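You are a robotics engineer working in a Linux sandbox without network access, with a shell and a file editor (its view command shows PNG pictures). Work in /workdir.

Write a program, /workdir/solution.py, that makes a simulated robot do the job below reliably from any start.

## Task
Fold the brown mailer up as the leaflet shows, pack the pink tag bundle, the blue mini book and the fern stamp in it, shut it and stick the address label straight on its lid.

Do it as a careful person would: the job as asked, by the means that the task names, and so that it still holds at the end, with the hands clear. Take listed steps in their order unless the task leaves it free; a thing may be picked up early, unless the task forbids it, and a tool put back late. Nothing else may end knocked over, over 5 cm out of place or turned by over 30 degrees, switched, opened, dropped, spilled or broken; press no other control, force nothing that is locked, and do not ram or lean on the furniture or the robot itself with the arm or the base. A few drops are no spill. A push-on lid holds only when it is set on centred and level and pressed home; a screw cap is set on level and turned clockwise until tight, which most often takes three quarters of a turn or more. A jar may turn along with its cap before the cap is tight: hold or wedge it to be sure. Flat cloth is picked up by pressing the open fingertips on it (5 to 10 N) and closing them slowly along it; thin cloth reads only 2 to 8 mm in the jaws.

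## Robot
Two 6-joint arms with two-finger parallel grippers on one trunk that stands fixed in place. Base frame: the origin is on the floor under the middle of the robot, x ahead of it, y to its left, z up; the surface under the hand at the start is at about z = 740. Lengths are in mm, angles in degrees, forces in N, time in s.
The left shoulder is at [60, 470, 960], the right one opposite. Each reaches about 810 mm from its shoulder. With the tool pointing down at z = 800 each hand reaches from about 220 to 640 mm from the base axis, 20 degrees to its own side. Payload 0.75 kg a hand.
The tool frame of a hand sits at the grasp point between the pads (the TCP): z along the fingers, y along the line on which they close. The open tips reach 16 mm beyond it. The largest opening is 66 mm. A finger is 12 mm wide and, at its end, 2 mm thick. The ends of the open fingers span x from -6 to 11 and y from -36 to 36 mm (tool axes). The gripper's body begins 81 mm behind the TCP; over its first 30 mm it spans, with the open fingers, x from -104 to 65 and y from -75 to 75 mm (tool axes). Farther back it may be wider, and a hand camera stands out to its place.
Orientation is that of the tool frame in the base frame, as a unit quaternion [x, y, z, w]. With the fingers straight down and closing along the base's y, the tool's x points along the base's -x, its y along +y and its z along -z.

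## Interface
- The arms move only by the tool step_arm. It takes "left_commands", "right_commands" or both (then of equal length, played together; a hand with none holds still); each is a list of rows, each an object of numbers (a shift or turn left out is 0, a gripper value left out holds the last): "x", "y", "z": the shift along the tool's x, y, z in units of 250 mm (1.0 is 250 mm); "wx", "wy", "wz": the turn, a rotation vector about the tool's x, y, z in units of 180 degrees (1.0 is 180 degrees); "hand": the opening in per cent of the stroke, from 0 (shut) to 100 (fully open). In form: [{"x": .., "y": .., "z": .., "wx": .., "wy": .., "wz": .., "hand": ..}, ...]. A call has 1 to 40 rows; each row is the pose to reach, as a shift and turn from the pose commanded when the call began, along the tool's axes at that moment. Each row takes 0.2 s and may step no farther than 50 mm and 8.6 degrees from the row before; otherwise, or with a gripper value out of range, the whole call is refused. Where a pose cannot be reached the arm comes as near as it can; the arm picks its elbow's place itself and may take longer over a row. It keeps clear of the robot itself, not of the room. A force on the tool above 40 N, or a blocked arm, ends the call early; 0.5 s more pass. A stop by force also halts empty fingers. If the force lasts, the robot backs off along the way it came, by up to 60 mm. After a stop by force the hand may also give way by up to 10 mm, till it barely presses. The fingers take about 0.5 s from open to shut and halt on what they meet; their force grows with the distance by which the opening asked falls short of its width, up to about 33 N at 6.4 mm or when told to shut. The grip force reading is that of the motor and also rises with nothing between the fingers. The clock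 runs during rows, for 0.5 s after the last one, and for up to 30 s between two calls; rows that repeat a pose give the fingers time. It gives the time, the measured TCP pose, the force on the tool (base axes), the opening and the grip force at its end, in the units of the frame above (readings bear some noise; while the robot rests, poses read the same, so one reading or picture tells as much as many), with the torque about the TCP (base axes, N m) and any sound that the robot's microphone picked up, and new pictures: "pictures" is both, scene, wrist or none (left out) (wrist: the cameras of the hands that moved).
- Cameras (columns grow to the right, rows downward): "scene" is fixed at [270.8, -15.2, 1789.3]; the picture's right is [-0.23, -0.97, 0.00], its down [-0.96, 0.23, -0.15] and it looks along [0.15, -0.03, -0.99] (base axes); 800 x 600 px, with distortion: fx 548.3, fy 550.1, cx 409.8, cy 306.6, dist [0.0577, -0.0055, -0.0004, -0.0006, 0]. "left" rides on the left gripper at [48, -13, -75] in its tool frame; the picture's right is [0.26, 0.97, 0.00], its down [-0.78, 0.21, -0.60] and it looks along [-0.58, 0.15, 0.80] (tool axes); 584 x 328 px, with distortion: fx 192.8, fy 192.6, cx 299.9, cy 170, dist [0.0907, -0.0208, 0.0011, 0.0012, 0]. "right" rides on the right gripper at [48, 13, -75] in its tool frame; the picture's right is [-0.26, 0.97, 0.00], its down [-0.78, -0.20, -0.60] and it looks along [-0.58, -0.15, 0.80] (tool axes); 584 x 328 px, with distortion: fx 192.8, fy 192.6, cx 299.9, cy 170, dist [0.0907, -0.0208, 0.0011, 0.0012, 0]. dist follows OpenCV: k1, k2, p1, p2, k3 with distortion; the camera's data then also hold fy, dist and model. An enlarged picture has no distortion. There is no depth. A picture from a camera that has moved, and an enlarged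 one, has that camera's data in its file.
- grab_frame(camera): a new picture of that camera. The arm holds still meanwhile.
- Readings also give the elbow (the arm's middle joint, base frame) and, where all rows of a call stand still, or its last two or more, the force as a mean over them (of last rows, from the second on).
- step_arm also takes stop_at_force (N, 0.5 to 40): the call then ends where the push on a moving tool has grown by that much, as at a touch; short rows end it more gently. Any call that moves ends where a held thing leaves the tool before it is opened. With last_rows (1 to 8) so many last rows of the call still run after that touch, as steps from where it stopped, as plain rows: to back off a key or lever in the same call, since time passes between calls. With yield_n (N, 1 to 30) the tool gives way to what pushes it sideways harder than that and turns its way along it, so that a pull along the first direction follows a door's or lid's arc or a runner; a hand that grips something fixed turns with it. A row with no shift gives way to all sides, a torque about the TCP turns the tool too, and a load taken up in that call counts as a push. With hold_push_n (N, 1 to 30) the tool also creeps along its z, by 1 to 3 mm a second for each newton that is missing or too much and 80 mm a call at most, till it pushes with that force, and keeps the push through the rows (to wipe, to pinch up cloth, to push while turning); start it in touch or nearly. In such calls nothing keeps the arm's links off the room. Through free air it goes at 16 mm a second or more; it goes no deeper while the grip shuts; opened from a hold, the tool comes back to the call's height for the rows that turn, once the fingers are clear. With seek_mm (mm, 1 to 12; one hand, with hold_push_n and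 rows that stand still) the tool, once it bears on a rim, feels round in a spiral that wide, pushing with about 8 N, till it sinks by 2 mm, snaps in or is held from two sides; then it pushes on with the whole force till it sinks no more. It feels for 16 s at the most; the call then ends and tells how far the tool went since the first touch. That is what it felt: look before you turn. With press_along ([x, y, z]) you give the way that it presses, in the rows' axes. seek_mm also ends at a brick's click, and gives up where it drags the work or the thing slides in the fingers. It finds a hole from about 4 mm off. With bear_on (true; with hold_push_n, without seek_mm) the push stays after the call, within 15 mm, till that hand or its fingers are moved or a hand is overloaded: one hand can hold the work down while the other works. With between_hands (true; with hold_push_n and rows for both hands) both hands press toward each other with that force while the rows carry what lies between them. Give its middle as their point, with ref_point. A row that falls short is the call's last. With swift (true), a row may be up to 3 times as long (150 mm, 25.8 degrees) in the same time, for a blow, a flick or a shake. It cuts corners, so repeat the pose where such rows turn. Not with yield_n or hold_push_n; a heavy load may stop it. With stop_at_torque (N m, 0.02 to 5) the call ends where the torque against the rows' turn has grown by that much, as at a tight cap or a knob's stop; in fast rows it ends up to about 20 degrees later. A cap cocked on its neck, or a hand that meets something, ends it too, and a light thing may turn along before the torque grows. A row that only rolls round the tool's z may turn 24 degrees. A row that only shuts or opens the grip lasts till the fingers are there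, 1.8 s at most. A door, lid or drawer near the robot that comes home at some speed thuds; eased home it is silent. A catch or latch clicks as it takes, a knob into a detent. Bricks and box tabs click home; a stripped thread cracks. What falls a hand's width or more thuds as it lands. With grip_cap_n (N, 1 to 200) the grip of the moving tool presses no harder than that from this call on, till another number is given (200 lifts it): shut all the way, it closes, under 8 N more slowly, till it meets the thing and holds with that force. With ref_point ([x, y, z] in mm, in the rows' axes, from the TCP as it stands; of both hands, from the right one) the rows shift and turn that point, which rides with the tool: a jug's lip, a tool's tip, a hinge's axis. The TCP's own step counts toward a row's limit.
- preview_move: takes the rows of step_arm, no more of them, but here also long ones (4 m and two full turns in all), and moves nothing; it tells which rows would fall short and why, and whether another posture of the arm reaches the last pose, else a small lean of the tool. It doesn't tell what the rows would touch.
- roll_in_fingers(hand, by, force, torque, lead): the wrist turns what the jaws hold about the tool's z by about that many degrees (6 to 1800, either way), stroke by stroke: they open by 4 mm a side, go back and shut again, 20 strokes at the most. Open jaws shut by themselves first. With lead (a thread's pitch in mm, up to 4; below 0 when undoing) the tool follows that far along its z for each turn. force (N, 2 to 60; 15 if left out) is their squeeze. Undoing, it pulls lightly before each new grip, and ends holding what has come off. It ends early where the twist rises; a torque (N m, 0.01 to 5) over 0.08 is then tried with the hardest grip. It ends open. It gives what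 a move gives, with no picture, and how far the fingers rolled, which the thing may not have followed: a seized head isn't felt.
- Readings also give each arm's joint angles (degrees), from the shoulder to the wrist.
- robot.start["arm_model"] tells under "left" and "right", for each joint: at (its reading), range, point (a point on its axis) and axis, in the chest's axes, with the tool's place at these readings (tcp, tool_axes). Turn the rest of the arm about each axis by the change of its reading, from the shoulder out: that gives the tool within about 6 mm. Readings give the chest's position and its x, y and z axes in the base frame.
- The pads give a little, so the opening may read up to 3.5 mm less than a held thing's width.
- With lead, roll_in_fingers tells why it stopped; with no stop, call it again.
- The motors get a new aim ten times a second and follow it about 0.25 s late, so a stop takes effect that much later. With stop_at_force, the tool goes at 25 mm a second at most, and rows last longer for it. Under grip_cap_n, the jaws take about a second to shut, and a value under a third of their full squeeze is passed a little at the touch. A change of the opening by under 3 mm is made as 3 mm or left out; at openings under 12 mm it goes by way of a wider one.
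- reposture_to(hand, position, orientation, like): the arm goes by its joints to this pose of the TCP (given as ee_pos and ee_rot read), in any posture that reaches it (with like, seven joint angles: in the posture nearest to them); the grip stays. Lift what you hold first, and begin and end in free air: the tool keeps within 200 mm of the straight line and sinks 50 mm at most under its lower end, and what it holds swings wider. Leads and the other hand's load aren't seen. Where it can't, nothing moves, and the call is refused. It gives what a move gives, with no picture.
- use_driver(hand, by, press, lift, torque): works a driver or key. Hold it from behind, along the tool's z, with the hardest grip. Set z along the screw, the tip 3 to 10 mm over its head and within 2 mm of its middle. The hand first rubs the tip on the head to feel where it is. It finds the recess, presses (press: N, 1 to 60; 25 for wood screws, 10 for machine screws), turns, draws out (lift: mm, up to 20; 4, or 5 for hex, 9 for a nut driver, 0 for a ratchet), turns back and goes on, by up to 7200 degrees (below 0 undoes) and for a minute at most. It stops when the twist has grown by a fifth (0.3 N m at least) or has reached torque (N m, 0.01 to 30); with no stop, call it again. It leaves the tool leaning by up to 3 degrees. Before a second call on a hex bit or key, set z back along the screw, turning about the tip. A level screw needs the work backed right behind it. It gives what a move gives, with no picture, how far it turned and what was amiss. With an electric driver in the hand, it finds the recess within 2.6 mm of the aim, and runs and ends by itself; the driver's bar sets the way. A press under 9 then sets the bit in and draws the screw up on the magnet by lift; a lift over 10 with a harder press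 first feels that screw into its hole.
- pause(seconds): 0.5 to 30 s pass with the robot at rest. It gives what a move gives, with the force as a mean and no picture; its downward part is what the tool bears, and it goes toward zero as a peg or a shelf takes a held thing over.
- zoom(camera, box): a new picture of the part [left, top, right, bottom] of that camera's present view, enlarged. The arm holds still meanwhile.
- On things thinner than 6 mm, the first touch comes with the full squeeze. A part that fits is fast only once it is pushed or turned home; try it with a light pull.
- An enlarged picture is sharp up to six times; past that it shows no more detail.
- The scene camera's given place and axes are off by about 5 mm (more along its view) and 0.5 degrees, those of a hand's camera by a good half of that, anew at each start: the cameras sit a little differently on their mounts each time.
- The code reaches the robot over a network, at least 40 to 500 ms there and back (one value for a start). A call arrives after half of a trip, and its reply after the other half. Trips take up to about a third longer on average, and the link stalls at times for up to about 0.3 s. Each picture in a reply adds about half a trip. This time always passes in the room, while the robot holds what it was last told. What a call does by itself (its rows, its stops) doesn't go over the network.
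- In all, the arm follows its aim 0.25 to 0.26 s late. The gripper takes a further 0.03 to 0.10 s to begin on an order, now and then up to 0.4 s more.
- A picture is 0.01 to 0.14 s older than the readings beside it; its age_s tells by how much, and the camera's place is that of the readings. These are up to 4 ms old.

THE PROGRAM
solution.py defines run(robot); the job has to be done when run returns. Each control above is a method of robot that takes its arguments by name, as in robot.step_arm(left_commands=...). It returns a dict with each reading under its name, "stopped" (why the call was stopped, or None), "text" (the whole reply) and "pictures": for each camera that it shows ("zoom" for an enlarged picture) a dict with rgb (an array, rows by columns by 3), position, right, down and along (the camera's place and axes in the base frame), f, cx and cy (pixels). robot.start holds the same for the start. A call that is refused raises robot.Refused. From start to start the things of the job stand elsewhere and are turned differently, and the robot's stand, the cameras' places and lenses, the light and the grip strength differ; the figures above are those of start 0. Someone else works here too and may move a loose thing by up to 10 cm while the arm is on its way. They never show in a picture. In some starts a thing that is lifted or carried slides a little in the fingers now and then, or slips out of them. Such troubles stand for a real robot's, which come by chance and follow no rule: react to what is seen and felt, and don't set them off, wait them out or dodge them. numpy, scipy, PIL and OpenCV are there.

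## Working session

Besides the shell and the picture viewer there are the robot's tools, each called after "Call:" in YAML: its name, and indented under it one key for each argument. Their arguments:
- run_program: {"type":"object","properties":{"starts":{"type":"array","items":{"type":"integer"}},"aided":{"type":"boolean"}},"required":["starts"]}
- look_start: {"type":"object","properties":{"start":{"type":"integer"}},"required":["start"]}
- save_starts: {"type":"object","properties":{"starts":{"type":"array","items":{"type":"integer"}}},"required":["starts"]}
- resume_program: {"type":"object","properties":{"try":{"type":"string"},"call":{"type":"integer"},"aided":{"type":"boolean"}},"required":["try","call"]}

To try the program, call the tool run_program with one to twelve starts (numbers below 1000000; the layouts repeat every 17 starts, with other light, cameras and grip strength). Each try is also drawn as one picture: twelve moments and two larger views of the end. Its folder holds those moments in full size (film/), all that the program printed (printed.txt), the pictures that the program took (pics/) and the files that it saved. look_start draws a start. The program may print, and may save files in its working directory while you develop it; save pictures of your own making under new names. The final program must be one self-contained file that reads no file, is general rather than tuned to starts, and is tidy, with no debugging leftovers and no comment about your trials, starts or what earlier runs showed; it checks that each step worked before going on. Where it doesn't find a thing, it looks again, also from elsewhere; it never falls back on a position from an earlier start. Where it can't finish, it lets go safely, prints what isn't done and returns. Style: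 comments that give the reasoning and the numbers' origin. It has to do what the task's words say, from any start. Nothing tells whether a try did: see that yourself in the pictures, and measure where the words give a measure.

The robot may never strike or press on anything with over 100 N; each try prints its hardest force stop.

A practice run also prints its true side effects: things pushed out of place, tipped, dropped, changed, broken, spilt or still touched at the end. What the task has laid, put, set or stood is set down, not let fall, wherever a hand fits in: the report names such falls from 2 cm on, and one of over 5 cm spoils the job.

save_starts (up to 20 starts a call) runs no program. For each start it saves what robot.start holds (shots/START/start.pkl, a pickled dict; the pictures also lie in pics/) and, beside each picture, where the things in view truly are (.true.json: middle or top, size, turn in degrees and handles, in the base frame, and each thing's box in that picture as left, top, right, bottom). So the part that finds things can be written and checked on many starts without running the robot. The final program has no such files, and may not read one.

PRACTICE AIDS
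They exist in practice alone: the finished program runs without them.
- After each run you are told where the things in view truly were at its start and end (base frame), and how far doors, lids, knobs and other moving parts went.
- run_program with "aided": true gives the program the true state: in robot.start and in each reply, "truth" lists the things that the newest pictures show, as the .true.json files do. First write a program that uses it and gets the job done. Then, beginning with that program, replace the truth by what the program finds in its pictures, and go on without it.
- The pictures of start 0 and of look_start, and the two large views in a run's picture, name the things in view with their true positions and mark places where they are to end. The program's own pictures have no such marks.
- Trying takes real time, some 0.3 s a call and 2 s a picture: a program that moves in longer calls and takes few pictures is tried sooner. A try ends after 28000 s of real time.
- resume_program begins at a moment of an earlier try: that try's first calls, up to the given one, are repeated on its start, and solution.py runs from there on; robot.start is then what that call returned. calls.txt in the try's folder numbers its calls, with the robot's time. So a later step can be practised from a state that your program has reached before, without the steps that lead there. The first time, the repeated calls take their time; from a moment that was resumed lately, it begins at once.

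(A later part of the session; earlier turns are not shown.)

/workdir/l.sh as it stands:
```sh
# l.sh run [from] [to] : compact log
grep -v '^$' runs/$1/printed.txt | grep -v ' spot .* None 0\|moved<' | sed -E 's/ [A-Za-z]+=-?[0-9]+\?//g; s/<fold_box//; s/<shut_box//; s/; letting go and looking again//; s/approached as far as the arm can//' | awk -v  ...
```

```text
truly, at the end (base frame, mm): brown mailer middle [371.0, -15.0, 741.0], turned -90.0 degrees; pink tag bundle middle [371.0, -16.0, 751.0], turned -180.0 degrees; brown mailer inside top [375.0, -15.0, 743.0], turned -90.0 degrees; blue mini book middle [377.0, -15.0, 767.0], turned 0.0 degrees; fern stamp middle [375.0, -15.0, 784.0], turned -179.0 degrees; address label middle [371.0, -37.0, 814.0], turned -89.0 degrees; label feeder middle [436.0, -363.0, 777.0], turned -60.0 degrees; brown mailer right wall top middle [371.0, -106.0, 815.0], turned to 82.0 degrees (shut 90.0, open 0.0); brown mailer left wall top middle [371.0, 75.0, 815.0], turned to 82.4 degrees (shut 90.0, open 0.0); brown mailer right front ear middle [337.0, -106.0, 777.0], turned to 89.6 degrees (shut 90.0, open 0.0); brown mailer right outer wall middle [371.0, -109.0, 778.0], turned to 89.7 degrees (shut 90.0, open 0.0); brown mailer left front ear middle [337.0, 75.0, 777.0], turned to 89.6 degrees (shut 90.0, open 0.0); brown mailer left outer wall middle [371.0, 78.0, 778.0], turned to 89.7 degrees (shut 90.0, open 0.0); brown mailer right inner wall middle [371.0, -102.0, 779.0], turned to 97.4 degrees (shut 90.0, open 0.0); brown mailer left inner wall middle [371.0, 71.0, 779.0], turned to 97.0 degrees (shut 90.0, open 0.0); brown mailer right lid wing middle [373.0, -92.0, 785.0], turned to 100.5 degrees (shut 90.0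, open 0.0)
truly, parts that move: brown mailer right outer wall turns from 90 (shut) to 0 (open) degrees: 0 at the start, -4.4 to 90.4 on the way, 89.7 at the end; brown mailer right back ear turns from 90 (shut) to 0 (open) degrees: 0 at the start, -16.6 to 148.9 on the way, 89.6 at the end; brown mailer right wall top turns from 90 (shut) to 0 (open) degrees: 0 at the start, -1.2 to 98.1 on the way, 82 at the end; brown mailer back wall turns from 90 (shut) to 0 (open) degrees: -0 at the start, -0 to 149.4 on the way, 90.7 at the end; brown mailer right inner wall turns from 90 (shut) to 0 (open) degrees: 0 at the start, 0 to 106.3 on the way, 97.4 at the end; brown mailer right front ear turns from 90 (shut) to 0 (open) degrees: -0 at the start, -44.4 to 147 on the way, 89.6 at the end; brown mailer right lid wing turns from 90 (shut) to 0 (open) degrees: 0 at the start, -0.1 to 172 on the way, 100.5 at the end; brown mailer front wall turns from 90 (shut) to 0 (open) degrees: 0 at the start, 0 to 151.1 on the way, 89.4 at the end

start 58: the program ran to its end; ended at 1913 s after 979 calls; force stops 0; side effects: none; picture: runs/067_start58/film.png
truly, at the start (base frame, mm): brown mailer middle [311.0, -16.0, 741.0], turned -67.0 degrees; pink tag bundle middle [466.0, 357.0, 748.0], turned -101.0 degrees; brown mailer inside top [314.0, -15.0, 743.0], turned -67.0 degrees; blue mini book middle [568.0, 340.0, 748.0], turned -75.0 degrees; fern stamp middle [354.0, 334.0, 748.0], turned -9.0 degrees; address label middle [494.0, -428.0, 815.0], turned -53.0 degrees; brown mailer left lid wing middle [448.0, 159.0, 741.0], turned to 0.0 degrees (shut 90.0, open 0.0); brown mailer left back ear middle [355.0, 129.0, 741.0], turned to 0.0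 degrees (shut 90.0, open 0.0); brown mailer left inner wall middle [230.0, 177.0, 741.0], turned to 0.0 degrees (shut 90.0, open 0.0); brown mailer left wall top middle [245.0, 140.0, 741.0], turned to 0.0 degrees (shut 90.0, open 0.0); brown mailer left outer wall middle [261.0, 104.0, 741.0], turned to 0.0 degrees (shut 90.0, open 0.0); brown mailer lid middle [490.0, 58.0, 741.0], turned to -0.0 degrees (shut 90.0, open 0.0); brown mailer back wall middle [401.0, 21.0, 741.0], turned to -0.0 degrees (shut 90.0, open 0.0); brown mailer tuck flap middle [576.0, 94.0, 741.0], turned to -0.0 degrees (shut 90.0, open 0.0); brown mailer front wall middle [220.0, -54.0, 741.0], turned to 0.0 degrees (shut 90.0, open 0.0); brown mailer right outer wall middle [361.0, -136.0, 741.0], turned to 0.0 degrees (shut 90.0, open 0.0)
truly, at the end (base frame, mm): brown mailer middle [376.0, -23.0, 741.0], turned -90.0 degrees; pink tag bundle middle [377.0, -21.0, 751.0], turned -180.0 degrees; brown mailer inside top [380.0, -23.0, 743.0], turned -90.0 degrees; blue mini book middle [379.0, -22.0, 767.0], turned 180.0 degrees; fern stamp middle [382.0, -23.0, 784.0], turned 180.0 degrees; address label middle [376.0, -44.0, 814.0], turned -90.0 degrees; brown mailer right wall top middle [376.0, -113.0, 815.0], turned to 80.4 degrees (shut 90.0, open 0.0); brown mailer left wall top middle [376.0, 68.0, 815.0], turned to 81.1 degrees (shut 90.0, open 0.0); brown mailer right front ear middle [342.0, -113.0, 777.0], turned to 89.6 degrees (shut 90.0, open 0.0); brown mailer right outer wall middle [376.0, -116.0, 778.0], turned to 89.7 degrees (shut 90.0, open 0.0); brown mailer left front ear middle [342.0, 67.0, 777.0], turned to 89.6 degrees (shut 90.0, open 0.0); label feeder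 middle [525.0, -406.0, 777.0], turned -53.0 degrees; brown mailer left outer wall middle [376.0, 71.0, 778.0], turned to 89.7 degrees (shut 90.0, open 0.0); brown mailer right inner wall middle [376.0, -109.0, 780.0], turned to 98.9 degrees (shut 90.0, open 0.0); brown mailer left inner wall middle [376.0, 64.0, 780.0], turned to 98.3 degrees (shut 90.0, open 0.0); brown mailer right lid wing middle [378.0, -99.0, 785.0], turned to 100.8 degrees (shut 90.0, open 0.0)
truly, parts that move: brown mailer left lid wing turns from 90 (shut) to 0 (open) degrees: 0 at the start, -6.3 to 172 on the way, 100.4 at the end; brown mailer left back ear turns from 90 (shut) to 0 (open) degrees: 0 at the start, -37.4 to 149.1 on the way, 89.6 at the end; brown mailer left inner wall turns from 90 (shut) to 0 (open) degrees: 0 at the start, -0.6 to 109.1 on the way, 98.3 at the end; brown mailer left wall top turns from 90 (shut) to 0 (open) degrees: 0 at the start, 0 to 93.4 on the way, 81.1 at the end; brown mailer left outer wall turns from 90 (shut) to 0 (open) degrees: 0 at the start, 0 to 94 on the way, 89.7 at the end; brown mailer lid turns from 90 (shut) to 0 (open) degrees: -0 at the start, -3 to 91.5 on the way, 91.5 at the end; brown mailer back wall turns from 90 (shut) to 0 (open) degrees: -0 at the start, -0 to 150.4 on the way, 90.7 at the end; brown mailer tuck flap turns from 90 (shut) to 0 (open) degrees: -0 at the start, -0 to 109.5 on the way, 88.1 at the end

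start 59: the program ran to its end; ended at 1671 s after 948 calls; force stops 0; side effects: none; picture: runs/067_start59/film.png
truly, at the start (base frame, mm): brown mailer middle [266.0, 2.0, 741.0], turned -117.0 degrees; pink tag bundle middle [432.0, 343.0, 748.0], turned -98.0 degrees; brown mailer inside top [270.0, 0.0, 743.0], turned -117.0 degrees; blue mini book middle [527.0, 372.0, 748.0], turned 157.0 degrees; fern stamp middle [359.0, 321.0, 748.0], turned -77.0 degrees; address label middle [412.0, -326.0, 815.0], turned -81.0 degrees; brown mailer back wall middle [354.0, -43.0, 741.0], turned to -0.0 degrees (shut 90.0, open 0.0); brown mailer lid middle [440.0, -87.0, 741.0], turned to -0.0 degrees (shut 90.0, open 0.0); brown mailer right back ear middle [299.0, -147.0, 741.0], turned to 0.0 degrees (shut 90.0, open 0.0); brown mailer left back ear middle [406.0, 63.0, 741.0], turned to 0.0 degrees (shut 90.0, open 0.0); brown mailer right lid wing middle [390.0, -184.0, 741.0], turned to 0.0 degrees (shut 90.0, open 0.0); brown mailer right outer wall middle [207.0, -114.0, 741.0], turned to 0.0 degrees (shut 90.0, open 0.0); brown mailer left lid wing middle [489.0, 11.0, 741.0], turned to 0.0 degrees (shut 90.0, open 0.0); brown mailer left outer wall middle [325.0, 117.0, 741.0], turned to 0.0 degrees (shut 90.0, open 0.0); brown mailer right wall top middle [189.0, -150.0, 741.0], turned to 0.0 degrees (shut 90.0, open 0.0); brown mailer tuck flap middle [522.0, -129.0, 741.0], turned to -0.0 degrees (shut 90.0, open 0.0)
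truly, at the end (base frame, mm): brown mailer middle [373.0, -19.0, 741.0], turned -90.0 degrees; pink tag bundle middle [377.0, -22.0, 751.0], turned -180.0 degrees; brown mailer inside top [377.0, -19.0, 743.0], turned -90.0 degrees; blue mini book middle [376.0, -17.0, 767.0], turned 1.0 degrees; fern stamp middle [377.0, -19.0, 784.0], turned 180.0 degrees; address label middle [374.0, -41.0, 814.0], turned -90.0 degrees; label feeder middle [449.0, -320.0, 777.0], turned -81.0 degrees; brown mailer right wall top middle [373.0, -109.0, 815.0], turned to 82.4 degrees (shut 90.0, open 0.0); brown mailer left wall top middle [374.0, 71.0, 815.0], turned to 80.7 degrees (shut 90.0, open 0.0); brown mailer right front ear middle [339.0, -109.0, 777.0], turned to 89.6 degrees (shut 90.0, open 0.0); brown mailer right outer wall middle [373.0, -112.0, 778.0], turned to 89.7 degrees (shut 90.0, open 0.0); brown mailer left front ear middle [339.0, 72.0, 777.0], turned to 89.6 degrees (shut 90.0, open 0.0); brown mailer left outer wall middle [374.0, 75.0, 778.0], turned to 89.7 degrees (shut 90.0, open 0.0); brown mailer right inner wall middle [373.0, -105.0, 779.0], turned to 97.0 degrees (shut 90.0, open 0.0); brown mailer left inner wall middle [374.0, 68.0, 780.0], turned to 98.7 degrees (shut 90.0, open 0.0); brown mailer right lid wing middle [374.0, -96.0, 785.0], turned to 100.1 degrees (shut 90.0, open 0.0)
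truly, parts that move: brown mailer back wall turns from 90 (shut) to 0 (open) degrees: -0 at the start, -0 to 154.5 on the way, 90.7 at the end; brown mailer lid turns from 90 (shut) to 0 (open) degrees: -0 at the start, -4.1 to 91.5 on the way, 91.5 at the end; brown mailer right back ear turns from 90 (shut) to 0 (open) degrees: 0 at the start, -28.6 to 149 on the way, 89.6 at the end; brown mailer left back ear turns from 90 (shut) to 0 (open) degrees: 0 at the start, -49.9 to 152 on the way, 89.6 at the end; brown mailer right lid wing turns from 90 (shut) to 0 (open) degrees: 0 at the start, -0.1 to 172 on the way, 100.1 at the end; brown mailer right outer wall turns from 90 (shut) to 0 (open) degrees: 0 at the start, -4.3 to 90.4 on the way, 89.7 at the end; brown mailer left lid wing turns from 90 (shut) to 0 (open) degrees: 0 at the start, -6.3 to 172 on the way, 100.1 at the end; brown mailer left outer wall turns from 90 (shut) to 0 (open) degrees: 0 at the start, -0.1 to 93.7 on the way, 89.7 at the end

start 60: the program ran to its end; ended at 1637 s after 935 calls; force stops 0; side effects: none; picture: runs/067_start60/film.png
truly, at the start (base frame, mm): brown mailer middle [366.0, -118.0, 741.0], turned -114.0 degrees; pink tag bundle middle [452.0, 308.0, 748.0], turned 137.0 degrees; brown mailer inside top [369.0, -120.0, 743.0], turned -114.0 degrees; blue mini book middle [579.0, 289.0, 748.0], turned 81.0 degrees; fern stamp middle [362.0, 216.0, 748.0], turned 84.0 degrees; address label middle [424.0, -454.0, 815.0], turned -60.0 degrees; brown mailer front wall middle [276.0, -79.0, 741.0], turned to 0.0 degrees (shut 90.0, open 0.0); brown mailer right outer wall middle [313.0, -237.0, 741.0], turned to 0.0 degrees (shut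 90.0, open 0.0); brown mailer right front ear middle [230.0, -187.0, 741.0], turned to -0.0 degrees (shut 90.0, open 0.0); brown mailer back wall middle [455.0, -158.0, 741.0], turned to -0.0 degrees (shut 90.0, open 0.0); brown mailer left front ear middle [324.0, 28.0, 741.0], turned to -0.0 degrees (shut 90.0, open 0.0); brown mailer right wall top middle [297.0, -274.0, 741.0], turned to 0.0 degrees (shut 90.0, open 0.0); brown mailer right back ear middle [407.0, -265.0, 741.0], turned to 0.0 degrees (shut 90.0, open 0.0); brown mailer left inner wall middle [450.0, 73.0, 741.0], turned to 0.0 degrees (shut 90.0, open 0.0); brown mailer left outer wall middle [418.0, 1.0, 741.0], turned to 0.0 degrees (shut 90.0, open 0.0); brown mailer left wall top middle [434.0, 37.0, 741.0], turned to 0.0 degrees (shut 90.0, open 0.0)
truly, at the end (base frame, mm): brown mailer middle [382.0, -26.0, 741.0], turned -91.0 degrees; pink tag bundle middle [389.0, -29.0, 751.0], turned -2.0 degrees; brown mailer inside top [386.0, -26.0, 743.0], turned -91.0 degrees; blue mini book middle [385.0, -24.0, 767.0], turned -1.0 degrees; fern stamp middle [383.0, -24.0, 784.0], turned -1.0 degrees; address label middle [381.0, -46.0, 814.0], turned -90.0 degrees; label feeder middle [457.0, -435.0, 777.0], turned -60.0 degrees; brown mailer right wall top middle [380.0, -116.0, 815.0], turned to 82.1 degrees (shut 90.0, open 0.0); brown mailer left wall top middle [383.0, 64.0, 815.0], turned to 82.0 degrees (shut 90.0, open 0.0); brown mailer right front ear middle [346.0, -115.0, 777.0], turned to 89.6 degrees (shut 90.0, open 0.0); brown mailer right outer wall middle [380.0, -119.0, 778.0], turned to 89.7 degrees (shut 90.0, open 0.0); brown mailer right inner wall middle [380.0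, -112.0, 779.0], turned to 97.2 degrees (shut 90.0, open 0.0); brown mailer left front ear middle [349.0, 65.0, 777.0], turned to 89.6 degrees (shut 90.0, open 0.0); brown mailer right lid wing middle [382.0, -103.0, 785.0], turned to 100.0 degrees (shut 90.0, open 0.0); brown mailer left outer wall middle [383.0, 68.0, 778.0], turned to 89.7 degrees (shut 90.0, open 0.0); brown mailer right back ear middle [413.0, -116.0, 776.0], turned to 89.6 degrees (shut 90.0, open 0.0)
truly, parts that move: brown mailer front wall turns from 90 (shut) to 0 (open) degrees: 0 at the start, 0 to 144.1 on the way, 89.4 at the end; brown mailer right outer wall turns from 90 (shut) to 0 (open) degrees: 0 at the start, 0 to 90.6 on the way, 89.7 at the end; brown mailer right front ear turns from 90 (shut) to 0 (open) degrees: -0 at the start, -21 to 141.2 on the way, 89.6 at the end; brown mailer back wall turns from 90 (shut) to 0 (open) degrees: -0 at the start, -0 to 154.8 on the way, 90.7 at the end; brown mailer left front ear turns from 90 (shut) to 0 (open) degrees: -0 at the start, -21 to 147.1 on the way, 89.6 at the end; brown mailer right wall top turns from 90 (shut) to 0 (open) degrees: 0 at the start, -0.6 to 98.3 on the way, 82.1 at the end; brown mailer right back ear turns from 90 (shut) to 0 (open) degrees: 0 at the start, -50.3 to 150.4 on the way, 89.6 at the end; brown mailer left inner wall turns from 90 (shut) to 0 (open) degrees: 0 at the start, 0 to 109.3 on the way, 97.4 at the end

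start 62: the program ran to its end; ended at 1680 s after 947 calls; force stops 0; side effects: none; picture: runs/067_start62/film.png
truly, at the start (base frame, mm): brown mailer middle [289.0, -8.0, 741.0], turned -91.0 degrees; pink tag bundle middle [397.0, 358.0, 748.0], turned -95.0 degrees; brown mailer inside top [293.0, -8.0, 743.0], turned -91.0 degrees; blue mini book middle [518.0, 405.0, 748.0], turned 115.0 degrees; fern stamp middle [317.0, 384.0, 748.0], turned 22.0 degrees; address label middle [415.0, -287.0, 815.0], turned -93.0 degrees; brown mailer front wall middle [191.0, -7.0, 741.0], turned to 0.0 degrees (shut 90.0, open 0.0); brown mailer back wall middle [387.0, -9.0, 741.0], turned to -0.0 degrees (shut 90.0, open 0.0); brown mailer right outer wall middle [287.0, -138.0, 741.0], turned to 0.0 degrees (shut 90.0, open 0.0); brown mailer left outer wall middle [290.0, 122.0, 741.0], turned to 0.0 degrees (shut 90.0, open 0.0); brown mailer right front ear middle [191.0, -124.0, 741.0], turned to -0.0 degrees (shut 90.0, open 0.0); brown mailer right back ear middle [384.0, -126.0, 741.0], turned to 0.0 degrees (shut 90.0, open 0.0); brown mailer left front ear middle [193.0, 111.0, 741.0], turned to -0.0 degrees (shut 90.0, open 0.0); brown mailer left back ear middle [386.0, 109.0, 741.0], turned to 0.0 degrees (shut 90.0, open 0.0); brown mailer right wall top middle [287.0, -177.0, 741.0], turned to 0.0 degrees (shut 90.0, open 0.0); brown mailer left wall top middle [290.0, 162.0, 741.0], turned to 0.0 degrees (shut 90.0, open 0.0)
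truly, at the end (base frame, mm): brown mailer middle [370.0, -27.0, 741.0], turned -91.0 degrees; pink tag bundle middle [373.0, -29.0, 751.0], turned 179.0 degrees; brown mailer inside top [374.0, -27.0, 743.0], turned -91.0 degrees; blue mini book middle [375.0, -29.0, 767.0], turned -1.0 degrees; fern stamp middle [373.0, -27.0, 784.0], turned -1.0 degrees; address label middle [372.0, -47.0, 815.0], turned -91.0 degrees; label feeder middle [453.0, -289.0, 777.0], turned -93.0 degrees; brown mailer right wall top middle [369.0, -117.0, 815.0], turned to 81.7 degrees (shut 90.0, open 0.0); brown mailer left wall top middle [372.0, 63.0, 815.0], turned to 81.1 degrees (shut 90.0, open 0.0); brown mailer right front ear middle [334.0, -117.0, 777.0], turned to 89.6 degrees (shut 90.0, open 0.0); brown mailer right outer wall middle [369.0, -121.0, 778.0], turned to 89.7 degrees (shut 90.0, open 0.0); brown mailer right inner wall middle [369.0, -114.0, 780.0], turned to 97.7 degrees (shut 90.0, open 0.0); brown mailer left front ear middle [338.0, 64.0, 777.0], turned to 89.6 degrees (shut 90.0, open 0.0); brown mailer left outer wall middle [372.0, 66.0, 778.0], turned to 89.7 degrees (shut 90.0, open 0.0); brown mailer right lid wing middle [370.0, -104.0, 785.0], turned to 100.2 degrees (shut 90.0, open 0.0); brown mailer left inner wall middle [372.0, 59.0, 780.0], turned to 98.2 degrees (shut 90.0, open 0.0)
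truly, parts that move: brown mailer front wall turns from 90 (shut) to 0 (open) degrees: 0 at the start, 0 to 147.2 on the way, 89.4 at the end; brown mailer back wall turns from 90 (shut) to 0 (open) degrees: -0 at the start, -0 to 154.7 on the way, 90.7 at the end; brown mailer right outer wall turns from 90 (shut) to 0 (open) degrees: 0 at the start, -3.9 to 90.7 on the way, 89.7 at the end; brown mailer left outer wall turns from 90 (shut) to 0 (open) degrees: 0 at the start, 0 to 92 on the way, 89.7 at the end; brown mailer right front ear turns from 90 (shut) to 0 (open) degrees: -0 at the start, -27.9 to 144.8 on the way, 89.6 at the end; brown mailer right back ear turns from 90 (shut) to 0 (open) degrees: 0 at the start, -29 to 149.7 on the way, 89.6 at the end; brown mailer left front ear turns from 90 (shut) to 0 (open) degrees: -0 at the start, -27.9 to 144.6 on the way, 89.6 at the end; brown mailer left back ear turns from 90 (shut) to 0 (open) degrees: 0 at the start, -50.5 to 152.8 on the way, 89.6 at the end

start 64: the program ran to its end; ended at 1904 s after 1027 calls; force stops 0; side effects: none; picture: runs/067_start64/film.png
truly, at the start (base frame, mm): brown mailer middle [314.0, -12.0, 741.0], turned -112.0 degrees; pink tag bundle middle [476.0, 329.0, 748.0], turned -91.0 degrees; brown mailer inside top [317.0, -13.0, 743.0], turned -112.0 degrees; blue mini book middle [547.0, 353.0, 748.0], turned -86.0 degrees; fern stamp middle [371.0, 286.0, 748.0], turned -13.0 degrees; address label middle [408.0, -386.0, 815.0], turned -73.0 degrees; brown mailer left inner wall middle [392.0, 182.0, 741.0], turned to 0.0 degrees (shut 90.0, open 0.0); brown mailer left wall top middle [377.0, 146.0, 741.0], turned to 0.0 degrees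 (shut 90.0, open 0.0); brown mailer left outer wall middle [362.0, 109.0, 741.0], turned to 0.0 degrees (shut 90.0, open 0.0); brown mailer left front ear middle [268.0, 134.0, 741.0], turned to -0.0 degrees (shut 90.0, open 0.0); brown mailer right outer wall middle [265.0, -132.0, 741.0], turned to 0.0 degrees (shut 90.0, open 0.0); brown mailer front wall middle [223.0, 25.0, 741.0], turned to 0.0 degrees (shut 90.0, open 0.0); brown mailer right front ear middle [180.0, -85.0, 741.0], turned to -0.0 degrees (shut 90.0, open 0.0); brown mailer back wall middle [405.0, -48.0, 741.0], turned to -0.0 degrees (shut 90.0, open 0.0); brown mailer right wall top middle [250.0, -169.0, 741.0], turned to 0.0 degrees (shut 90.0, open 0.0); brown mailer right back ear middle [360.0, -157.0, 741.0], turned to 0.0 degrees (shut 90.0, open 0.0)
truly, at the end (base frame, mm): brown mailer middle [370.0, -21.0, 741.0], turned -90.0 degrees; brown mailer inside top [374.0, -21.0, 743.0], turned -90.0 degrees; blue mini book middle [371.0, -21.0, 767.0], turned -180.0 degrees; fern stamp middle [378.0, -22.0, 784.0], turned 180.0 degrees; address label middle [369.0, -43.0, 814.0], turned -89.0 degrees; label feeder middle [445.0, -375.0, 777.0], turned -73.0 degrees; brown mailer right wall top middle [370.0, -111.0, 815.0], turned to 82.1 degrees (shut 90.0, open 0.0); brown mailer left wall top middle [369.0, 69.0, 815.0], turned to 80.8 degrees (shut 90.0, open 0.0); brown mailer right front ear middle [336.0, -111.0, 777.0], turned to 89.6 degrees (shut 90.0, open 0.0); brown mailer right outer wall middle [370.0, -115.0, 778.0], turned to 89.7 degrees (shut 90.0, open 0.0); brown mailer right inner wall middle [370.0, -108.0, 779.0], turned to 97.3 degrees (shut 90.0, open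 0.0); brown mailer right lid wing middle [372.0, -98.0, 785.0], turned to 100.4 degrees (shut 90.0, open 0.0); brown mailer left front ear middle [335.0, 69.0, 777.0], turned to 89.6 degrees (shut 90.0, open 0.0); brown mailer left outer wall middle [369.0, 72.0, 778.0], turned to 89.7 degrees (shut 90.0, open 0.0); brown mailer right back ear middle [403.0, -111.0, 776.0], turned to 89.6 degrees (shut 90.0, open 0.0); brown mailer left inner wall middle [369.0, 65.0, 780.0], turned to 98.6 degrees (shut 90.0, open 0.0)
truly, parts that move: brown mailer left inner wall turns from 90 (shut) to 0 (open) degrees: 0 at the start, 0 to 109.5 on the way, 98.6 at the end; brown mailer left wall top turns from 90 (shut) to 0 (open) degrees: 0 at the start, -1.1 to 93.2 on the way, 80.8 at the end; brown mailer left outer wall turns from 90 (shut) to 0 (open) degrees: 0 at the start, -0.1 to 91.9 on the way, 89.7 at the end; brown mailer left front ear turns from 90 (shut) to 0 (open) degrees: -0 at the start, -38 to 144.2 on the way, 89.6 at the end; brown mailer right outer wall turns from 90 (shut) to 0 (open) degrees: 0 at the start, -4.4 to 90.5 on the way, 89.7 at the end; brown mailer front wall turns from 90 (shut) to 0 (open) degrees: 0 at the start, 0 to 149.4 on the way, 89.4 at the end; brown mailer right front ear turns from 90 (shut) to 0 (open) degrees: -0 at the start, -38 to 143.3 on the way, 89.6 at the end; brown mailer back wall turns from 90 (shut) to 0 (open) degrees: -0 at the start, -0 to 148.2 on the way, 90.7 at the end

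start 65: the program ran to its end; ended at 1835 s after 891 calls; force stops 0; side effects: none; picture: runs/067_start65/film.png
truly, at the start (base frame, mm): brown mailer middle [291.0, -12.0, 741.0], turned -109.0 degrees; pink tag bundle middle [418.0, 371.0, 748.0], turned 78.0 degrees; brown mailer inside top [295.0, -13.0, 743.0], turned -109.0 degrees; blue mini book middle [528.0, 382.0, 748.0], turned -106.0 degrees; fern stamp middle [305.0, 393.0, 748.0], turned 147.0 degrees; address label middle [356.0, -355.0, 815.0], turned -91.0 degrees; brown mailer back wall middle [383.0, -44.0, 741.0], turned to -0.0 degrees (shut 90.0, open 0.0); brown mailer left back ear middle [421.0, 67.0, 741.0], turned to 0.0 degrees (shut 90.0, open 0.0); brown mailer left outer wall middle [333.0, 111.0, 741.0], turned to 0.0 degrees (shut 90.0, open 0.0); brown mailer lid middle [474.0, -76.0, 741.0], turned to -0.0 degrees (shut 90.0, open 0.0); brown mailer right back ear middle [343.0, -155.0, 741.0], turned to 0.0 degrees (shut 90.0, open 0.0); brown mailer front wall middle [198.0, 20.0, 741.0], turned to 0.0 degrees (shut 90.0, open 0.0); brown mailer right outer wall middle [248.0, -135.0, 741.0], turned to 0.0 degrees (shut 90.0, open 0.0); brown mailer left wall top middle [346.0, 148.0, 741.0], turned to 0.0 degrees (shut 90.0, open 0.0); brown mailer left lid wing middle [510.0, 27.0, 741.0], turned to 0.0 degrees (shut 90.0, open 0.0); brown mailer left front ear middle [238.0, 131.0, 741.0], turned to -0.0 degrees (shut 90.0, open 0.0)
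truly, at the end (base frame, mm): brown mailer middle [367.0, -19.0, 741.0], turned -90.0 degrees; pink tag bundle middle [372.0, -19.0, 751.0], turned 0.0 degrees; brown mailer inside top [371.0, -19.0, 743.0], turned -90.0 degrees; blue mini book middle [370.0, -19.0, 767.0], turned 179.0 degrees; fern stamp middle [368.0, -18.0, 784.0], turned -1.0 degrees; address label middle [366.0, -39.0, 814.0], turned -91.0 degrees; label feeder middle [394.0, -356.0, 777.0], turned -91.0 degrees; brown mailer right wall top middle [366.0, -109.0, 815.0], turned to 81.3 degrees (shut 90.0, open 0.0); brown mailer left wall top middle [368.0, 71.0, 815.0], turned to 80.6 degrees (shut 90.0, open 0.0); brown mailer right front ear middle [332.0, -109.0, 777.0], turned to 89.6 degrees (shut 90.0, open 0.0); brown mailer right outer wall middle [366.0, -113.0, 778.0], turned to 89.7 degrees (shut 90.0, open 0.0); brown mailer left front ear middle [333.0, 71.0, 777.0], turned to 89.6 degrees (shut 90.0, open 0.0); brown mailer right inner wall middle [366.0, -106.0, 780.0], turned to 98.1 degrees (shut 90.0, open 0.0); brown mailer left outer wall middle [368.0, 74.0, 778.0], turned to 89.7 degrees (shut 90.0, open 0.0); brown mailer right lid wing middle [368.0, -96.0, 785.0], turned to 100.6 degrees (shut 90.0, open 0.0); brown mailer left inner wall middle [368.0, 67.0, 780.0], turned to 98.7 degrees (shut 90.0, open 0.0)
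truly, parts that move: brown mailer back wall turns from 90 (shut) to 0 (open) degrees: -0 at the start, -0 to 148.1 on the way, 90.7 at the end; brown mailer left back ear turns from 90 (shut) to 0 (open) degrees: 0 at the start, -27.8 to 150.4 on the way, 89.6 at the end; brown mailer left outer wall turns from 90 (shut) to 0 (open) degrees: 0 at the start, 0 to 92.8 on the way, 89.7 at the end; brown mailer lid turns from 90 (shut) to 0 (open) degrees: -0 at the start, -2.6 to 91.5 on the way, 91.5 at the end; brown mailer right back ear turns from 90 (shut) to 0 (open) degrees: 0 at the start, -13.3 to 151.7 on the way, 89.6 at the end; brown mailer front wall turns from 90 (shut) to 0 (open) degrees: 0 at the start, 0 to 154.9 on the way, 89.4 at the end; brown mailer right outer wall turns from 90 (shut) to 0 (open) degrees: 0 at the start, -5.7 to 90.4 on the way, 89.7 at the end; brown mailer left wall top turns from 90 (shut) to 0 (open) degrees: 0 at the start, -1 to 94.2 on the way, 80.6 at the end
```

```bash
cd /workdir && cp -r src old/src_067 && for d in runs/067_*; do echo $d; grep -E "Stopped|letting go|CRASH|FAILED|label lies|is folded|NOTE" $d/printed.txt | grep -v "heard: click" | cut -c1-170; done; python3 sm.py 067 | cut -c1-400
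```

```text
runs/067_start49
The label lies 1 degrees off straight.
The mailer is folded, packed, shut and labelled.
runs/067_start50
The label lies 2 degrees off straight.
The mailer is folded, packed, shut and labelled.
runs/067_start51
  FAILED at 696 pack:1837>held:1836
the fern stamp is not between the jaws; letting go and looking again
The label lies 0 degrees off straight.
The mailer is folded, packed, shut and labelled.
runs/067_start53
  FAILED at 823 shut_lid:1951
the flap has caught on the front wall; letting go and looking again
The label lies 1 degrees off straight.
The mailer is folded, packed, shut and labelled.
runs/067_start55
The label lies 0 degrees off straight.
The mailer is folded, packed, shut and labelled.
runs/067_start56
The label lies 1 degrees off straight.
The mailer is folded, packed, shut and labelled.
runs/067_start58
The label lies 1 degrees off straight.
The mailer is folded, packed, shut and labelled.
runs/067_start59
The label lies 0 degrees off straight.
The mailer is folded, packed, shut and labelled.
runs/067_start60
The label lies 1 degrees off straight.
The mailer is folded, packed, shut and labelled.
runs/067_start62
  FAILED at 734 pack:1840>move:2263>move:541
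stopped in row 5 (left hand): the held thing left the tool; the commanded pose is now the measured one; letting go and looking again
The label lies 0 degrees off straight.
The mailer is folded, packed, shut and labelled.
runs/067_start64
The label lies 0 degrees off straight.
The mailer is folded, packed, shut and labelled.
runs/067_start65
The label lies 1 degrees off straight.
The mailer is folded, packed, shut and labelled.
49: RF0 RF0 h RF88 RB0 RB0 h RB82 BB94 sw75/77 mv be90 fe87 be89 fe88 h CU49 sw86/88 sw85/88 sw86/88 r80/37 r82/99 mv h CU49 r80/37 r83/98 mv P P P . FL63 W W . LID87 LB SM | qmin 0.76 Fmax 30 settle:587
50: RF0 RF0 RF0 h RF87 RB0 RB0 h RB84 BB93 sw74/79 mv be90 fe86 be88 fe87 mv h CU49 sw86/87 r83/34 r81/100 mv h CU49 r87/37 r83/98 mv P P P . FL63 W W . LID86 LB SM | qmin 0.72 Fmax 34 settle:587
51: RF0 RF0 h RF86 RB0 h RB82 BB87 sw85/77 be88 fe87 be89 fe87 mv h CU49 sw86/85 sw86/86 sw87/86 r80/36 r66/68 [wide 518] r80/99 r80/100 mv h CU49 r82/37 r80/54 r70/107 r81/99 mv P P ! P . FL60 W W . LID86 LB SM | qmin 0.6 Fmax 26 hook:1411
53: RF0 RF0 RF0 RF0 h RF87 RB0 RB0 h RB82 BB93 sw74/79 mv be88 fe86 be89 fe87 h CU48 sw86/87 r81/36 r81/99 mv h CU49 r83/34 r81/99 mv P P P . FL59 W W . . LID87 LB SM | qmin 0.74 Fmax 27 press:1285
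55: RF0 RF0 h RF88 RB0 RB0 h RB82 BB90 sw81/76 mv be89 fe88 be87 fe84 fe85 mv h CU49 sw86/86 sw86/86 sw87/85 r81/36 r71/61 r80/100 mv h CU50 r81/39 r71/65 r72/101 r81/100 mv P P P . FL61 W W . LID87 LB SM | qmin 0.68 Fmax 28 settle:587
56: RF0 RF0 h RF89 RB0 RB0 h RB82 BB87 sw87/76 mv be89 fe86 be89 fe88 h CU48 sw88/85 r82/34 r82/98 mv h CU48 r82/35 r82/98 mv P P P . FL59 W W . LID87 LB SM | qmin 0.76 Fmax 30 roll_strip:1719
58: RF0 RF0 h h RF88 RB0 RB0 h RB80 BB90 sw83/77 mv be89 fe85 be89 fe88 h h CU49 sw85/85 sw85/85 sw85/85 r91/28 r81/99 mv h CU49 r86/36 r81/87 r80/100 mv P P P . FL61 W W . LID87 LB SM | qmin 0.76 Fmax 28 roll_strip:1707
59: RF0 RF0 RF0 RF0 h RF87 RB0 RB0 h RB81 BB93 sw74/78 mv be90 fe84 be88 fe87 mv h CU49 sw84/87 sw85/87 sw84/87 r86/33 r81/100 mv h CU48 r83/34 r82/98 mv P P P . FL63 W W . LID87 LB SM | qmin 0.76 Fmax 29 settle:587
60: RF0 RF0 h RF85 RB0 RB0 h RB82 BB93 sw74/78 mv be89 fe88 be89 fe84 mv h h CU49 sw86/89 r89/27 r82/98 mv h CU50 r81/40 r82/98 mv P P P . FL63 W W . LID87 LB SM | qmin 0.79 Fmax 30 settle:587
62: RF0 RF0 h RF88 RB0 RB0 h RB81 BB92 sw72/78 mv be91 fe83 fe86 be89 fe86 h CU49 sw86/88 sw86/88 sw85/88 r82/39 r81/99 mv h CU48 r85/35 r81/99 mv P P ! P . FL60 W W . LID87 LB SM | qmin 0.73 Fmax 32 settle:587
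64: RF0 RF0 h h h RF21 RF89 RB0 RB0 h RB82 BB87 sw88/75 mv be88 fe86 be90 fe86 mv h CU49 sw87/84 sw86/86 r80/38 r81/99 mv h h CU50 r100/15 r82/98 mv P P P . FL62 W W . LID87 LB SM | qmin 0.78 Fmax 26 hook:1411
65: RF0 RF0 RF0 h RF92 RB0 RB0 h RB80 BB87 sw92/75 mv be87 fe87 be89 fe85 h CU48 sw87/84 sw87/85 r82/38 r81/100 mv h CU49 r79/39 r81/99 mv P P P . FL62 W W . LID86 LB SM | qmin 0.75 Fmax 26 roll_strip:1707
```

```bash
cd /workdir && for d in runs/067_*; do echo $d; grep -E " spot (pink|blue|fern)| grip [2-9][0-9]" $d/printed.txt | sed -e 's/array//g' -e 's/pink tag bundle/tag/; s/blue mini book/book/; s/fern stamp/stamp/' -e "s/'err', //" | awk '/grip/{g=3; printf "\n  grip %s:", $3; next} g>0{g--; n=split($0,a,"\\) \\("); printf " | %s %s %s", $3,$5,a[n]}' | tr -d '()[].' | tr -s ' ' | cut -c1-200; echo; done
```

```text
runs/067_start49

 grip 496: | tag 065 -1, 3, 1, 5 | tag 067 -1, 1, 2, 1 | tag 068 3, 0, 1, 0
 grip 534: | book 066 -1, 1, 2, -3 | book 060 4, 1, 4, 4 | book 067 4, 1, 3, 5
 grip 394: | stamp 056 -0, -2, 0, 4 | stamp 002 722 spot stamp l 002 None None | stamp 002 727 spot stamp l 002 None None

runs/067_start50

 grip 496: | tag 066 3, 1, -0, -4 | tag 068 5, -0, 1, 0 | tag 068 5, -0, 1, 0
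 grip 538: | book 074 3, -3, -4, 0 | book 073 2, -1, -2, 0 | book 073 2, 0, -1, 0
 grip 394: | stamp 055 2, -2, -1, -4 | stamp 004 737 spot stamp l 004 None None | stamp 002 739 spot stamp l 002 None None

runs/067_start51

 grip 496: | tag 072 1, -1, 0, -1 | tag 073 1, -2, 0, -1 | tag 073 -1, -2, -1, -1
 grip 536: | book 073 1, -4, -1, -1 | book 072 0, -4, -2, 0 | book 074 -0, -2, -2, 0
 grip 396: | stamp 002 713 spot stamp l 002 None None | stamp 003 717 spot stamp l 003 None None | stamp 001 720 spot stamp l 001 None None

runs/067_start53

 grip 496: | tag 072 0, -0, -1, -1 | tag 072 0, -1, -1, -1 | tag 070 1, -0, -1, -1
 grip 534: | book 071 0, -1, -3, 1 | book 070 -0, -1, -3, 1 | book 070 0, -1, -4, 0
 grip 394: | stamp 039 -1, -2, -1, -4 | stamp 001 720 spot stamp l 001 None None | stamp 001 725 spot stamp l 001 None None

runs/067_start55

 grip 497: | tag 066 0, -0, 2, -1 | tag 068 4, -3, 2, -1 | tag 068 3, -2, -0, -1
 grip 536: | book 071 1, -3, 0, 0 | book 071 1, -3, -0, 1 | book 071 0, -3, -1, 0
 grip 396: | stamp 061 2, -2, -2, -4 | stamp 009 777 spot stamp l 009 None None | stamp 010 781 spot stamp l 010 None None

runs/067_start56

 grip 497: | tag 070 3, -2, -2, 0 | tag 073 2, -2, -3, 0 | tag 072 -1, -2, -2, 0
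 grip 535: | book 072 3, -2, -0, 0 | book 071 2, -3, 0, 0 | book 074 -0, -3, -2, 0
 grip 395: | stamp 050 3, -2, -3, -6 | stamp 001 691 spot stamp l 001 None None | stamp 000 694 spot stamp l 000 None None

runs/067_start58

 grip 496: | tag 071 -0, 1, -2, 0 | tag 068 -1, 0, -3, 0 | tag 065 -1, 0, -4, 1
 grip 536: | book 075 -1, 3, -1, 1 | book 074 -1, 1, -1, 1 | book 074 1, 1, -2, 1
 grip 395: | stamp 004 780 spot stamp l 004 None None | stamp 001 785 spot stamp l 001 None None | stamp 002 790 spot stamp l 002 None None

runs/067_start59

 grip 496: | tag 072 -1, -1, -2, -1 | tag 075 -1, 0, -1, 0 | tag 072 -0, 1, -2, 0
 grip 536: | book 075 -0, -1, -2, -1 | book 074 -1, 0, 0, 0 | book 073 -1, -1, 0, 0
 grip 395: | stamp 045 -2, -1, 0, -4 | stamp 001 757 spot stamp l 001 None None | stamp 000 761 spot stamp l 000 None None

runs/067_start60

 grip 497: | tag 064 1, 0, 1, 1 | tag 072 4, -0, 2, 0 | tag 069 4, -1, 1, 0
 grip 537: | book 068 3, -4, -3, 4 | book 073 1, -1, -2, -1 | book 072 0, -1, -2, 0
 grip 394: | stamp 068 3, 1, -0, 0 | stamp 005 747 spot stamp l 005 None None | stamp 005 752 spot stamp l 005 None None

runs/067_start62

 grip 495: | tag 071 3, -3, -2, 0 | tag 074 1, -2, -1, 0 | tag 073 -1, -1, -4, 0
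 grip 535: | book 068 2, -2, 2, -4 | book 066 3, -1, 3, -4 | book 068 2, 1, 1, 0
 grip 396: | stamp 001 733 spot stamp l 001 None None | stamp 055 5, -2, 0, -1 | stamp 047 4, -1, 0, -1
 grip 396: | stamp 001 754 spot stamp l 001 None None | stamp 002 758 spot stamp l 002 None None | stamp 002 760 spot stamp l 002 None None

runs/067_start64

 grip 494: | tag 068 1, 1, 1, 0 | tag 072 3, -1, 1, 1 | tag 068 4, -1, 2, 0
 grip 536: | book 070 1, 1, 1, -4 | book 069 1, -1, 1, 4 | book 071 3, -2, 1, 0
 grip 395: | stamp 009 840 spot stamp l 009 None None | stamp 003 844 spot stamp l 003 None None | stamp 002 849 spot stamp l 002 None None

runs/067_start65

 grip 494: | tag 071 -1, -0, -1, 0 | tag 073 -1, 0, -1, 0 | tag 072 1, -1, -2, 0
 grip 536: | book 068 -2, 1, 1, -3 | book 071 0, -0, 0, 1 | book 072 1, -1, 0, 1
 grip 395: | stamp 060 -2, -1, -2, 0 | stamp 001 696 spot stamp l 001 None None | stamp 001 701 spot stamp l 001 None None
```

```bash
cd /workdir && sh l.sh 067_start51 685 725 200; echo; sh l.sh 067_start53 800 860 220; grep -E "^8(1[5-9]|2[0-9]) " runs/067_start53/trace.txt | cut -c1-200; echo; sh l.sh 067_start62 715 765 200
```

```text
693 spot fern stamp l 0.61 (array([398., 273., 748.]), 42) ('err', array([ 1., -2.,  0.]), 0)
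  696 grip 0.0 miss [-0.8  0.  -0.4]
  FAILED at 696 pack:1837>held:1836
the fern stamp is not between the jaws
704 1296s : F=91 B=89 FeL=90 oL=90 tL=80 FeR=90 oR=90 tR=81 iR=98 @366,-20,1.0 | err -0.7 -1.1 -0.7  q 0.93
709 spot fern stamp l 0.65 (array([307., 242., 748.]), 41) ('err', array([ 1., -1.,  0.]), -1)
  712 grip 39.6 miss [-1.2  0.9 -0.6]
713 spot fern stamp l 0.02 None None
716 1317s pack: F=89 B=89 FeL=90 BeL=90 oL=90 tL=80 iL=99 @366,-20,1.0 | err -0.3 -1.3 -0.8  q 0.92
717 spot fern stamp l 0.03 None None
720 spot fern stamp l 0.01 None None

806 1550s shut_box: F=91 B=90 lid=-6 FeL=90 wL=100 oL=90 tL=81 FeR=90 wR=101 oR=90 tR=82 iR=98 @367,-26,0.1 | err 0.4 0.6 0.3  q 0.85
  FAILED at 823 shut_lid:1951
the flap has caught on the front wall
834 1601s shut_box: F=91 B=91 lid=63 FeL=90 wL=100 oL=90 tL=81 iL=98 FeR=90 wR=100 oR=90 tR=82 @377,-24,3.1 | err 0.7 0.3 0.5 {'wing R': -8, 'front': -2, 'wing L': 24} q 0.85
859 1648s shut_lid: F=91 B=91 lid=87 FeL=90 oL=90 tL=81 iL=98 FeR=90 wR=100 oR=90 tR=82 iR=98 @377,-24,3.1 | err -0.1 0.9 0.4 {'wing R': -9} q 0.84
816 shut_lid:1941 r tip [ 46. -24. 235.] miss [-1.8  0.7  1.4] F [-9. -8. -2.] w 51.6
817 settle:587 r tip [ 47. -24. 233.] miss [-1.1  0.9 -1.1] F [-1. -1.  2.] w 51.6
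818 settle:587 r tip [ 48. -26. 230.] miss [-0.2 -1.2 -3.3] F [ 5.  3. -2.] w 51.6
819 settle:587 r tip [ 48. -26. 230.] miss [-0.2 -1.2 -3.3] F [ 2.  2. -3.] w 51.6
820 shut_lid:1943 r tip [-32. -24. 127.] miss [-2.7  1.3  1.7] F [-0. -0.  5.] w 54.5
822 shut_lid:1947 r tip [-34. -22. 102.] miss [4.2 2.7 7.6] F [ 0. -0. -4.] w 54.2
823 shut_lid:1948 r tip [-49. -20. 110.] miss [ 4.5  4.7 10.1] F [3. 0. 5.] w 66.1
824 let_go:1228 r tip [-46. -17. 118.] miss [2.4 3.5 8. ] F [-1. -0. -3.] w 66.1
825 ungrip:1209 r tip [-45. -16. 120.] miss [3.7 4.  9.9] F [ 0.  1. -4.] w 66.1
826 leave:1200 r tip [ -49. -288.  236.] miss [0.3 2.2 1. ] F [4. 2. 2.] w 66.1
827 leave:1200 l tip [-47. 294. 241.] miss [-0.4 -1.5  5.8] F [ 2. -1. -2.] w 40.0
829 watch:1256 l tip [-47. 296. 234.] miss [-0.4 -0.3 -1.4] F [ 1. -2.  2.] w 66.1

717 spot blue mini book l 0.68 (array([375., -22., 859.]), -1) ('err', array([2., 1., 1.]), 0)
728 spot fern stamp l 0.39 (array([318., 383., 748.]), 19) ('err', array([ 4., -2.,  0.]), -3)
  732 grip 39.6 miss [-2.1 -0.1 -1.3]
733 spot fern stamp l 0.01 None None
  FAILED at 734 pack:1840>move:2263>move:541
stopped in row 5 (left hand): the held thing left the tool; the commanded pose is now the measured one
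742 1326s : F=90 B=89 FeL=90 wL=3 oL=90 tL=81 FeR=90 oR=90 tR=82 iR=98 @366,-22,-0.9 | err -0.1 -1.3 -0.1  q 0.85
747 spot fern stamp l 0.47 (array([321., 382., 748.]), 18) ('err', array([ 4., -1.,  0.]), -1)
  753 grip 39.6 miss [-1.8  2.8 -0.8]
754 spot fern stamp l 0.01 None None
757 1349s pack: F=89 B=89 FeL=90 BeL=90 wL=3 oL=90 tL=81 iL=98 @366,-22,-0.9 | err -0.0 -0.8 -0.2  q 0.83
758 spot fern stamp l 0.02 None None
760 spot fern stamp l 0.02 None None
```

```bash
cd /workdir && cat src/g_things.py; sed -n 1,60p src/a_base.py
```

```text
# ---------------------------------------------------------------- finding the other things
CONVINCING = 0.28       # a thing in plain view scores 0.4 to 0.75, a look-alike up to 0.2


def marking(tint, name, cell):
    """What sets a thing off, as a value for each cell; the size of that mark; and what has to lie round it."""
    light, red, green = np.moveaxis(tint, -1, 0)
    if name == 'fern stamp':
        # Its wood is like the table's. The black fern lies within 44 by 20 mm, with bare wood all round.
        bare = light > cv2.dilate(light, np.ones((int(10 / cell) | 1,) * 2)) - 0.4
        return -3 * light, (44, 20), bare & is_card(tint)
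    value = {'pink tag bundle': np.clip((red - green - 0.2) / 0.15, 0, 1),
             'blue mini book': np.clip((-red / 2 - green - 0.15) / 0.15, 0, 1),
             'label': light - red - 1.3 * green}[name]
    return value, SIZES[name][:2], np.ones_like(light)


def four_sides(ends, flanks, length, width):
    """For a rectangle about each cell, the values at the middles of its two ends and its two flanks."""
    return np.array([np.roll(layer, way * round(size / 2), axis)
                     for axis, (layer, size) in enumerate(((ends, length), (flanks, width))) for way in (1, -1)])


def recognise(shot, view, name, origin, R, reach, cell, yaws):
    """Search a plane, given by a point and its axes, for a thing's mark within its outline.

    Gives the best score, from 0 to 1, the place in the plane and the turn.
    """
    count = int((reach + 65) / cell)
    span = cell * np.arange(-count, count + 1)
    tint = view.sample(view.pixel(origin + span[:, None, None] * R[:, 0] + span[:, None] * R[:, 1]), balanced(shot.tint))
    value, mark, ground = marking(tint, name, cell)
    plan = np.dstack([value, ground, tint[..., 0], tint[..., 2]])
    length, width, rim, long, wide = (int(x / cell) | 1 for x in (*mark, 6, *SIZES[name][:2]))
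    near = np.hypot(span[:, None], span) < reach
    best = (-np.inf,)
    for yaw in yaws:
        turned = cv2.warpAffine(plan, cv2.getRotationMatrix2D((count, count), -float(yaw), 1), plan.shape[:2])
        around = four_sides(cv2.blur(turned[..., :2], (width, rim)), cv2.blur(turned[..., :2], (rim, length)),
                            length + rim, width + rim)
        contrast = np.maximum(0, cv2.blur(turned[..., 0], (width, length)) - around[..., 0].max(0))
        steps = four_sides(*[np.abs(cv2.blur(np.gradient(turned[..., 2:], axis=axis), size)).sum(-1)
                             for axis, size in enumerate(((wide, 1), (1, long)))], *np.divide(SIZES[name][:2], cell))
        score = contrast / (contrast + 0.2) * (steps / (steps + 0.03 * cell)).mean(0) * around[..., 1].prod(0) ** 2 * near
        row, col = np.unravel_index(score.argmax(), score.shape)
        if score[row, col] > best[0]:
            best = score[row, col], turn(Z * yaw) @ vec(span[row], span[col], 0), yaw
    return best


def spot_thing(b, shot, name, guess, reach, cell, yaws):
    """The thing within reach of a guess at its place, with its top at the same height; None if it is not there."""
    score, shift, yaw = recognise(shot, shot.view(b.scene_error), name, guess.at(0, 0, guess.size[2] / 2),
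                                  turn(Z * guess.yaw), reach, cell, yaws)
    return Thing(guess.at(*shift), guess.yaw + yaw, guess.size) if score > CONVINCING else None


def inspect(b, arm, name, thing):
    """Measure a thing whose place is roughly known."""
    return spot_thing(b, close_up(b, arm, thing.corners(25)), name, thing, 30, 0.7, range(-20, 21))


def confirm(b, arm, name):
    """Measure a thing just before it is gripped. If it is not there, it has to be searched for anew.

    Where that search finds it in the same place again, it was only the hand's shadow that hid it.
    """
    thing = b.things[name]
    seen = inspect(b, arm, name, thing)
    if not seen and not any(np.linalg.norm(thing.centre - place) < 8 for place in b.doubted):
        b.doubted.append(thing.centre)
        raise Failed('the %s has moved' % name)
    return seen or thing


def find(b, name):
    """Search the side of the table where a thing belongs: with the scene camera, then with the hand's from above."""
    arm, height = (b.left, SIZES[name][2] / 2) if name in ITEMS else (b.right, SIZES['feeder'][2])
    area = Thing((430, arm.sign * 270, TABLE + height), 0, SIZES[name])

    def search(shot):
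        return spot_thing(b, shot, name, area, 340, 1.5, range(-90, 90, 3))
    park(b, arm)
    thing = search(close_up(b, None, area.centre + 300 * np.array([X, Y, -X, -Y])))
    for x, y in ((330, 340), (460, 340), (330, 120)):
        if not thing:
            b.swing(arm, vec(x, arm.sign * y, TABLE + 300), pointing(0, 80, 180))
            thing = search(shoot(b, arm))
    if not thing:
        raise Failed('the %s is not in sight' % name)
    b.things[name] = thing
    if name == 'label':
        b.things['feeder'] = Thing(thing.at(38, 0, -height / 2), thing.yaw, SIZES['feeder'])
    return thing
import re

import numpy as np
import cv2
from scipy.spatial.transform import Rotation as Rot

X, Y, Z = np.eye(3)
TABLE = 740.0           # height of the table top, from the task


def vec(*x):
    return np.array(x, float)


def unit(v):
    v = np.asarray(v, float)
    return v / np.linalg.norm(v)


def turn(rotvec):
    """Rotation matrix of a rotation vector in degrees."""
    return cv2.Rodrigues(np.radians(np.asarray(rotvec, float)))[0]


def turn_of(R):
    """Rotation vector of a matrix, in degrees."""
    return np.degrees(Rot.from_matrix(R).as_rotvec())


def axes(z, y):
    """Tool orientation with the fingers along z, closing as nearly as possible along y."""
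    z = unit(z)
    y = unit(np.asarray(y, float) - z * np.dot(y, z))
    return np.column_stack([np.cross(y, z), y, z])


def cosd(a):
    return np.cos(np.radians(a))


def sind(a):
    return np.sin(np.radians(a))


def wrap(a, period=360.0):
    return (a + period / 2) % period - period / 2


def outside(beyond):
    """Distances from a square corner of points that lie this far beyond its two sides; below zero within."""
    return np.where(beyond.max(1) > 0, np.hypot(*np.maximum(beyond, 0).T), beyond.max(1))


def pointing(heading, tilt, roll=0.0):
    """Tool axes for fingers that point to this compass heading, tilt degrees below the level.

    With no roll the jaws close on a level line and the camera hangs under the hand.
    """
    return turn(Z * heading) @ turn(Y * (tilt - 90)) @ np.diag([-1.0, 1, -1]) @ turn(Z * roll)
```

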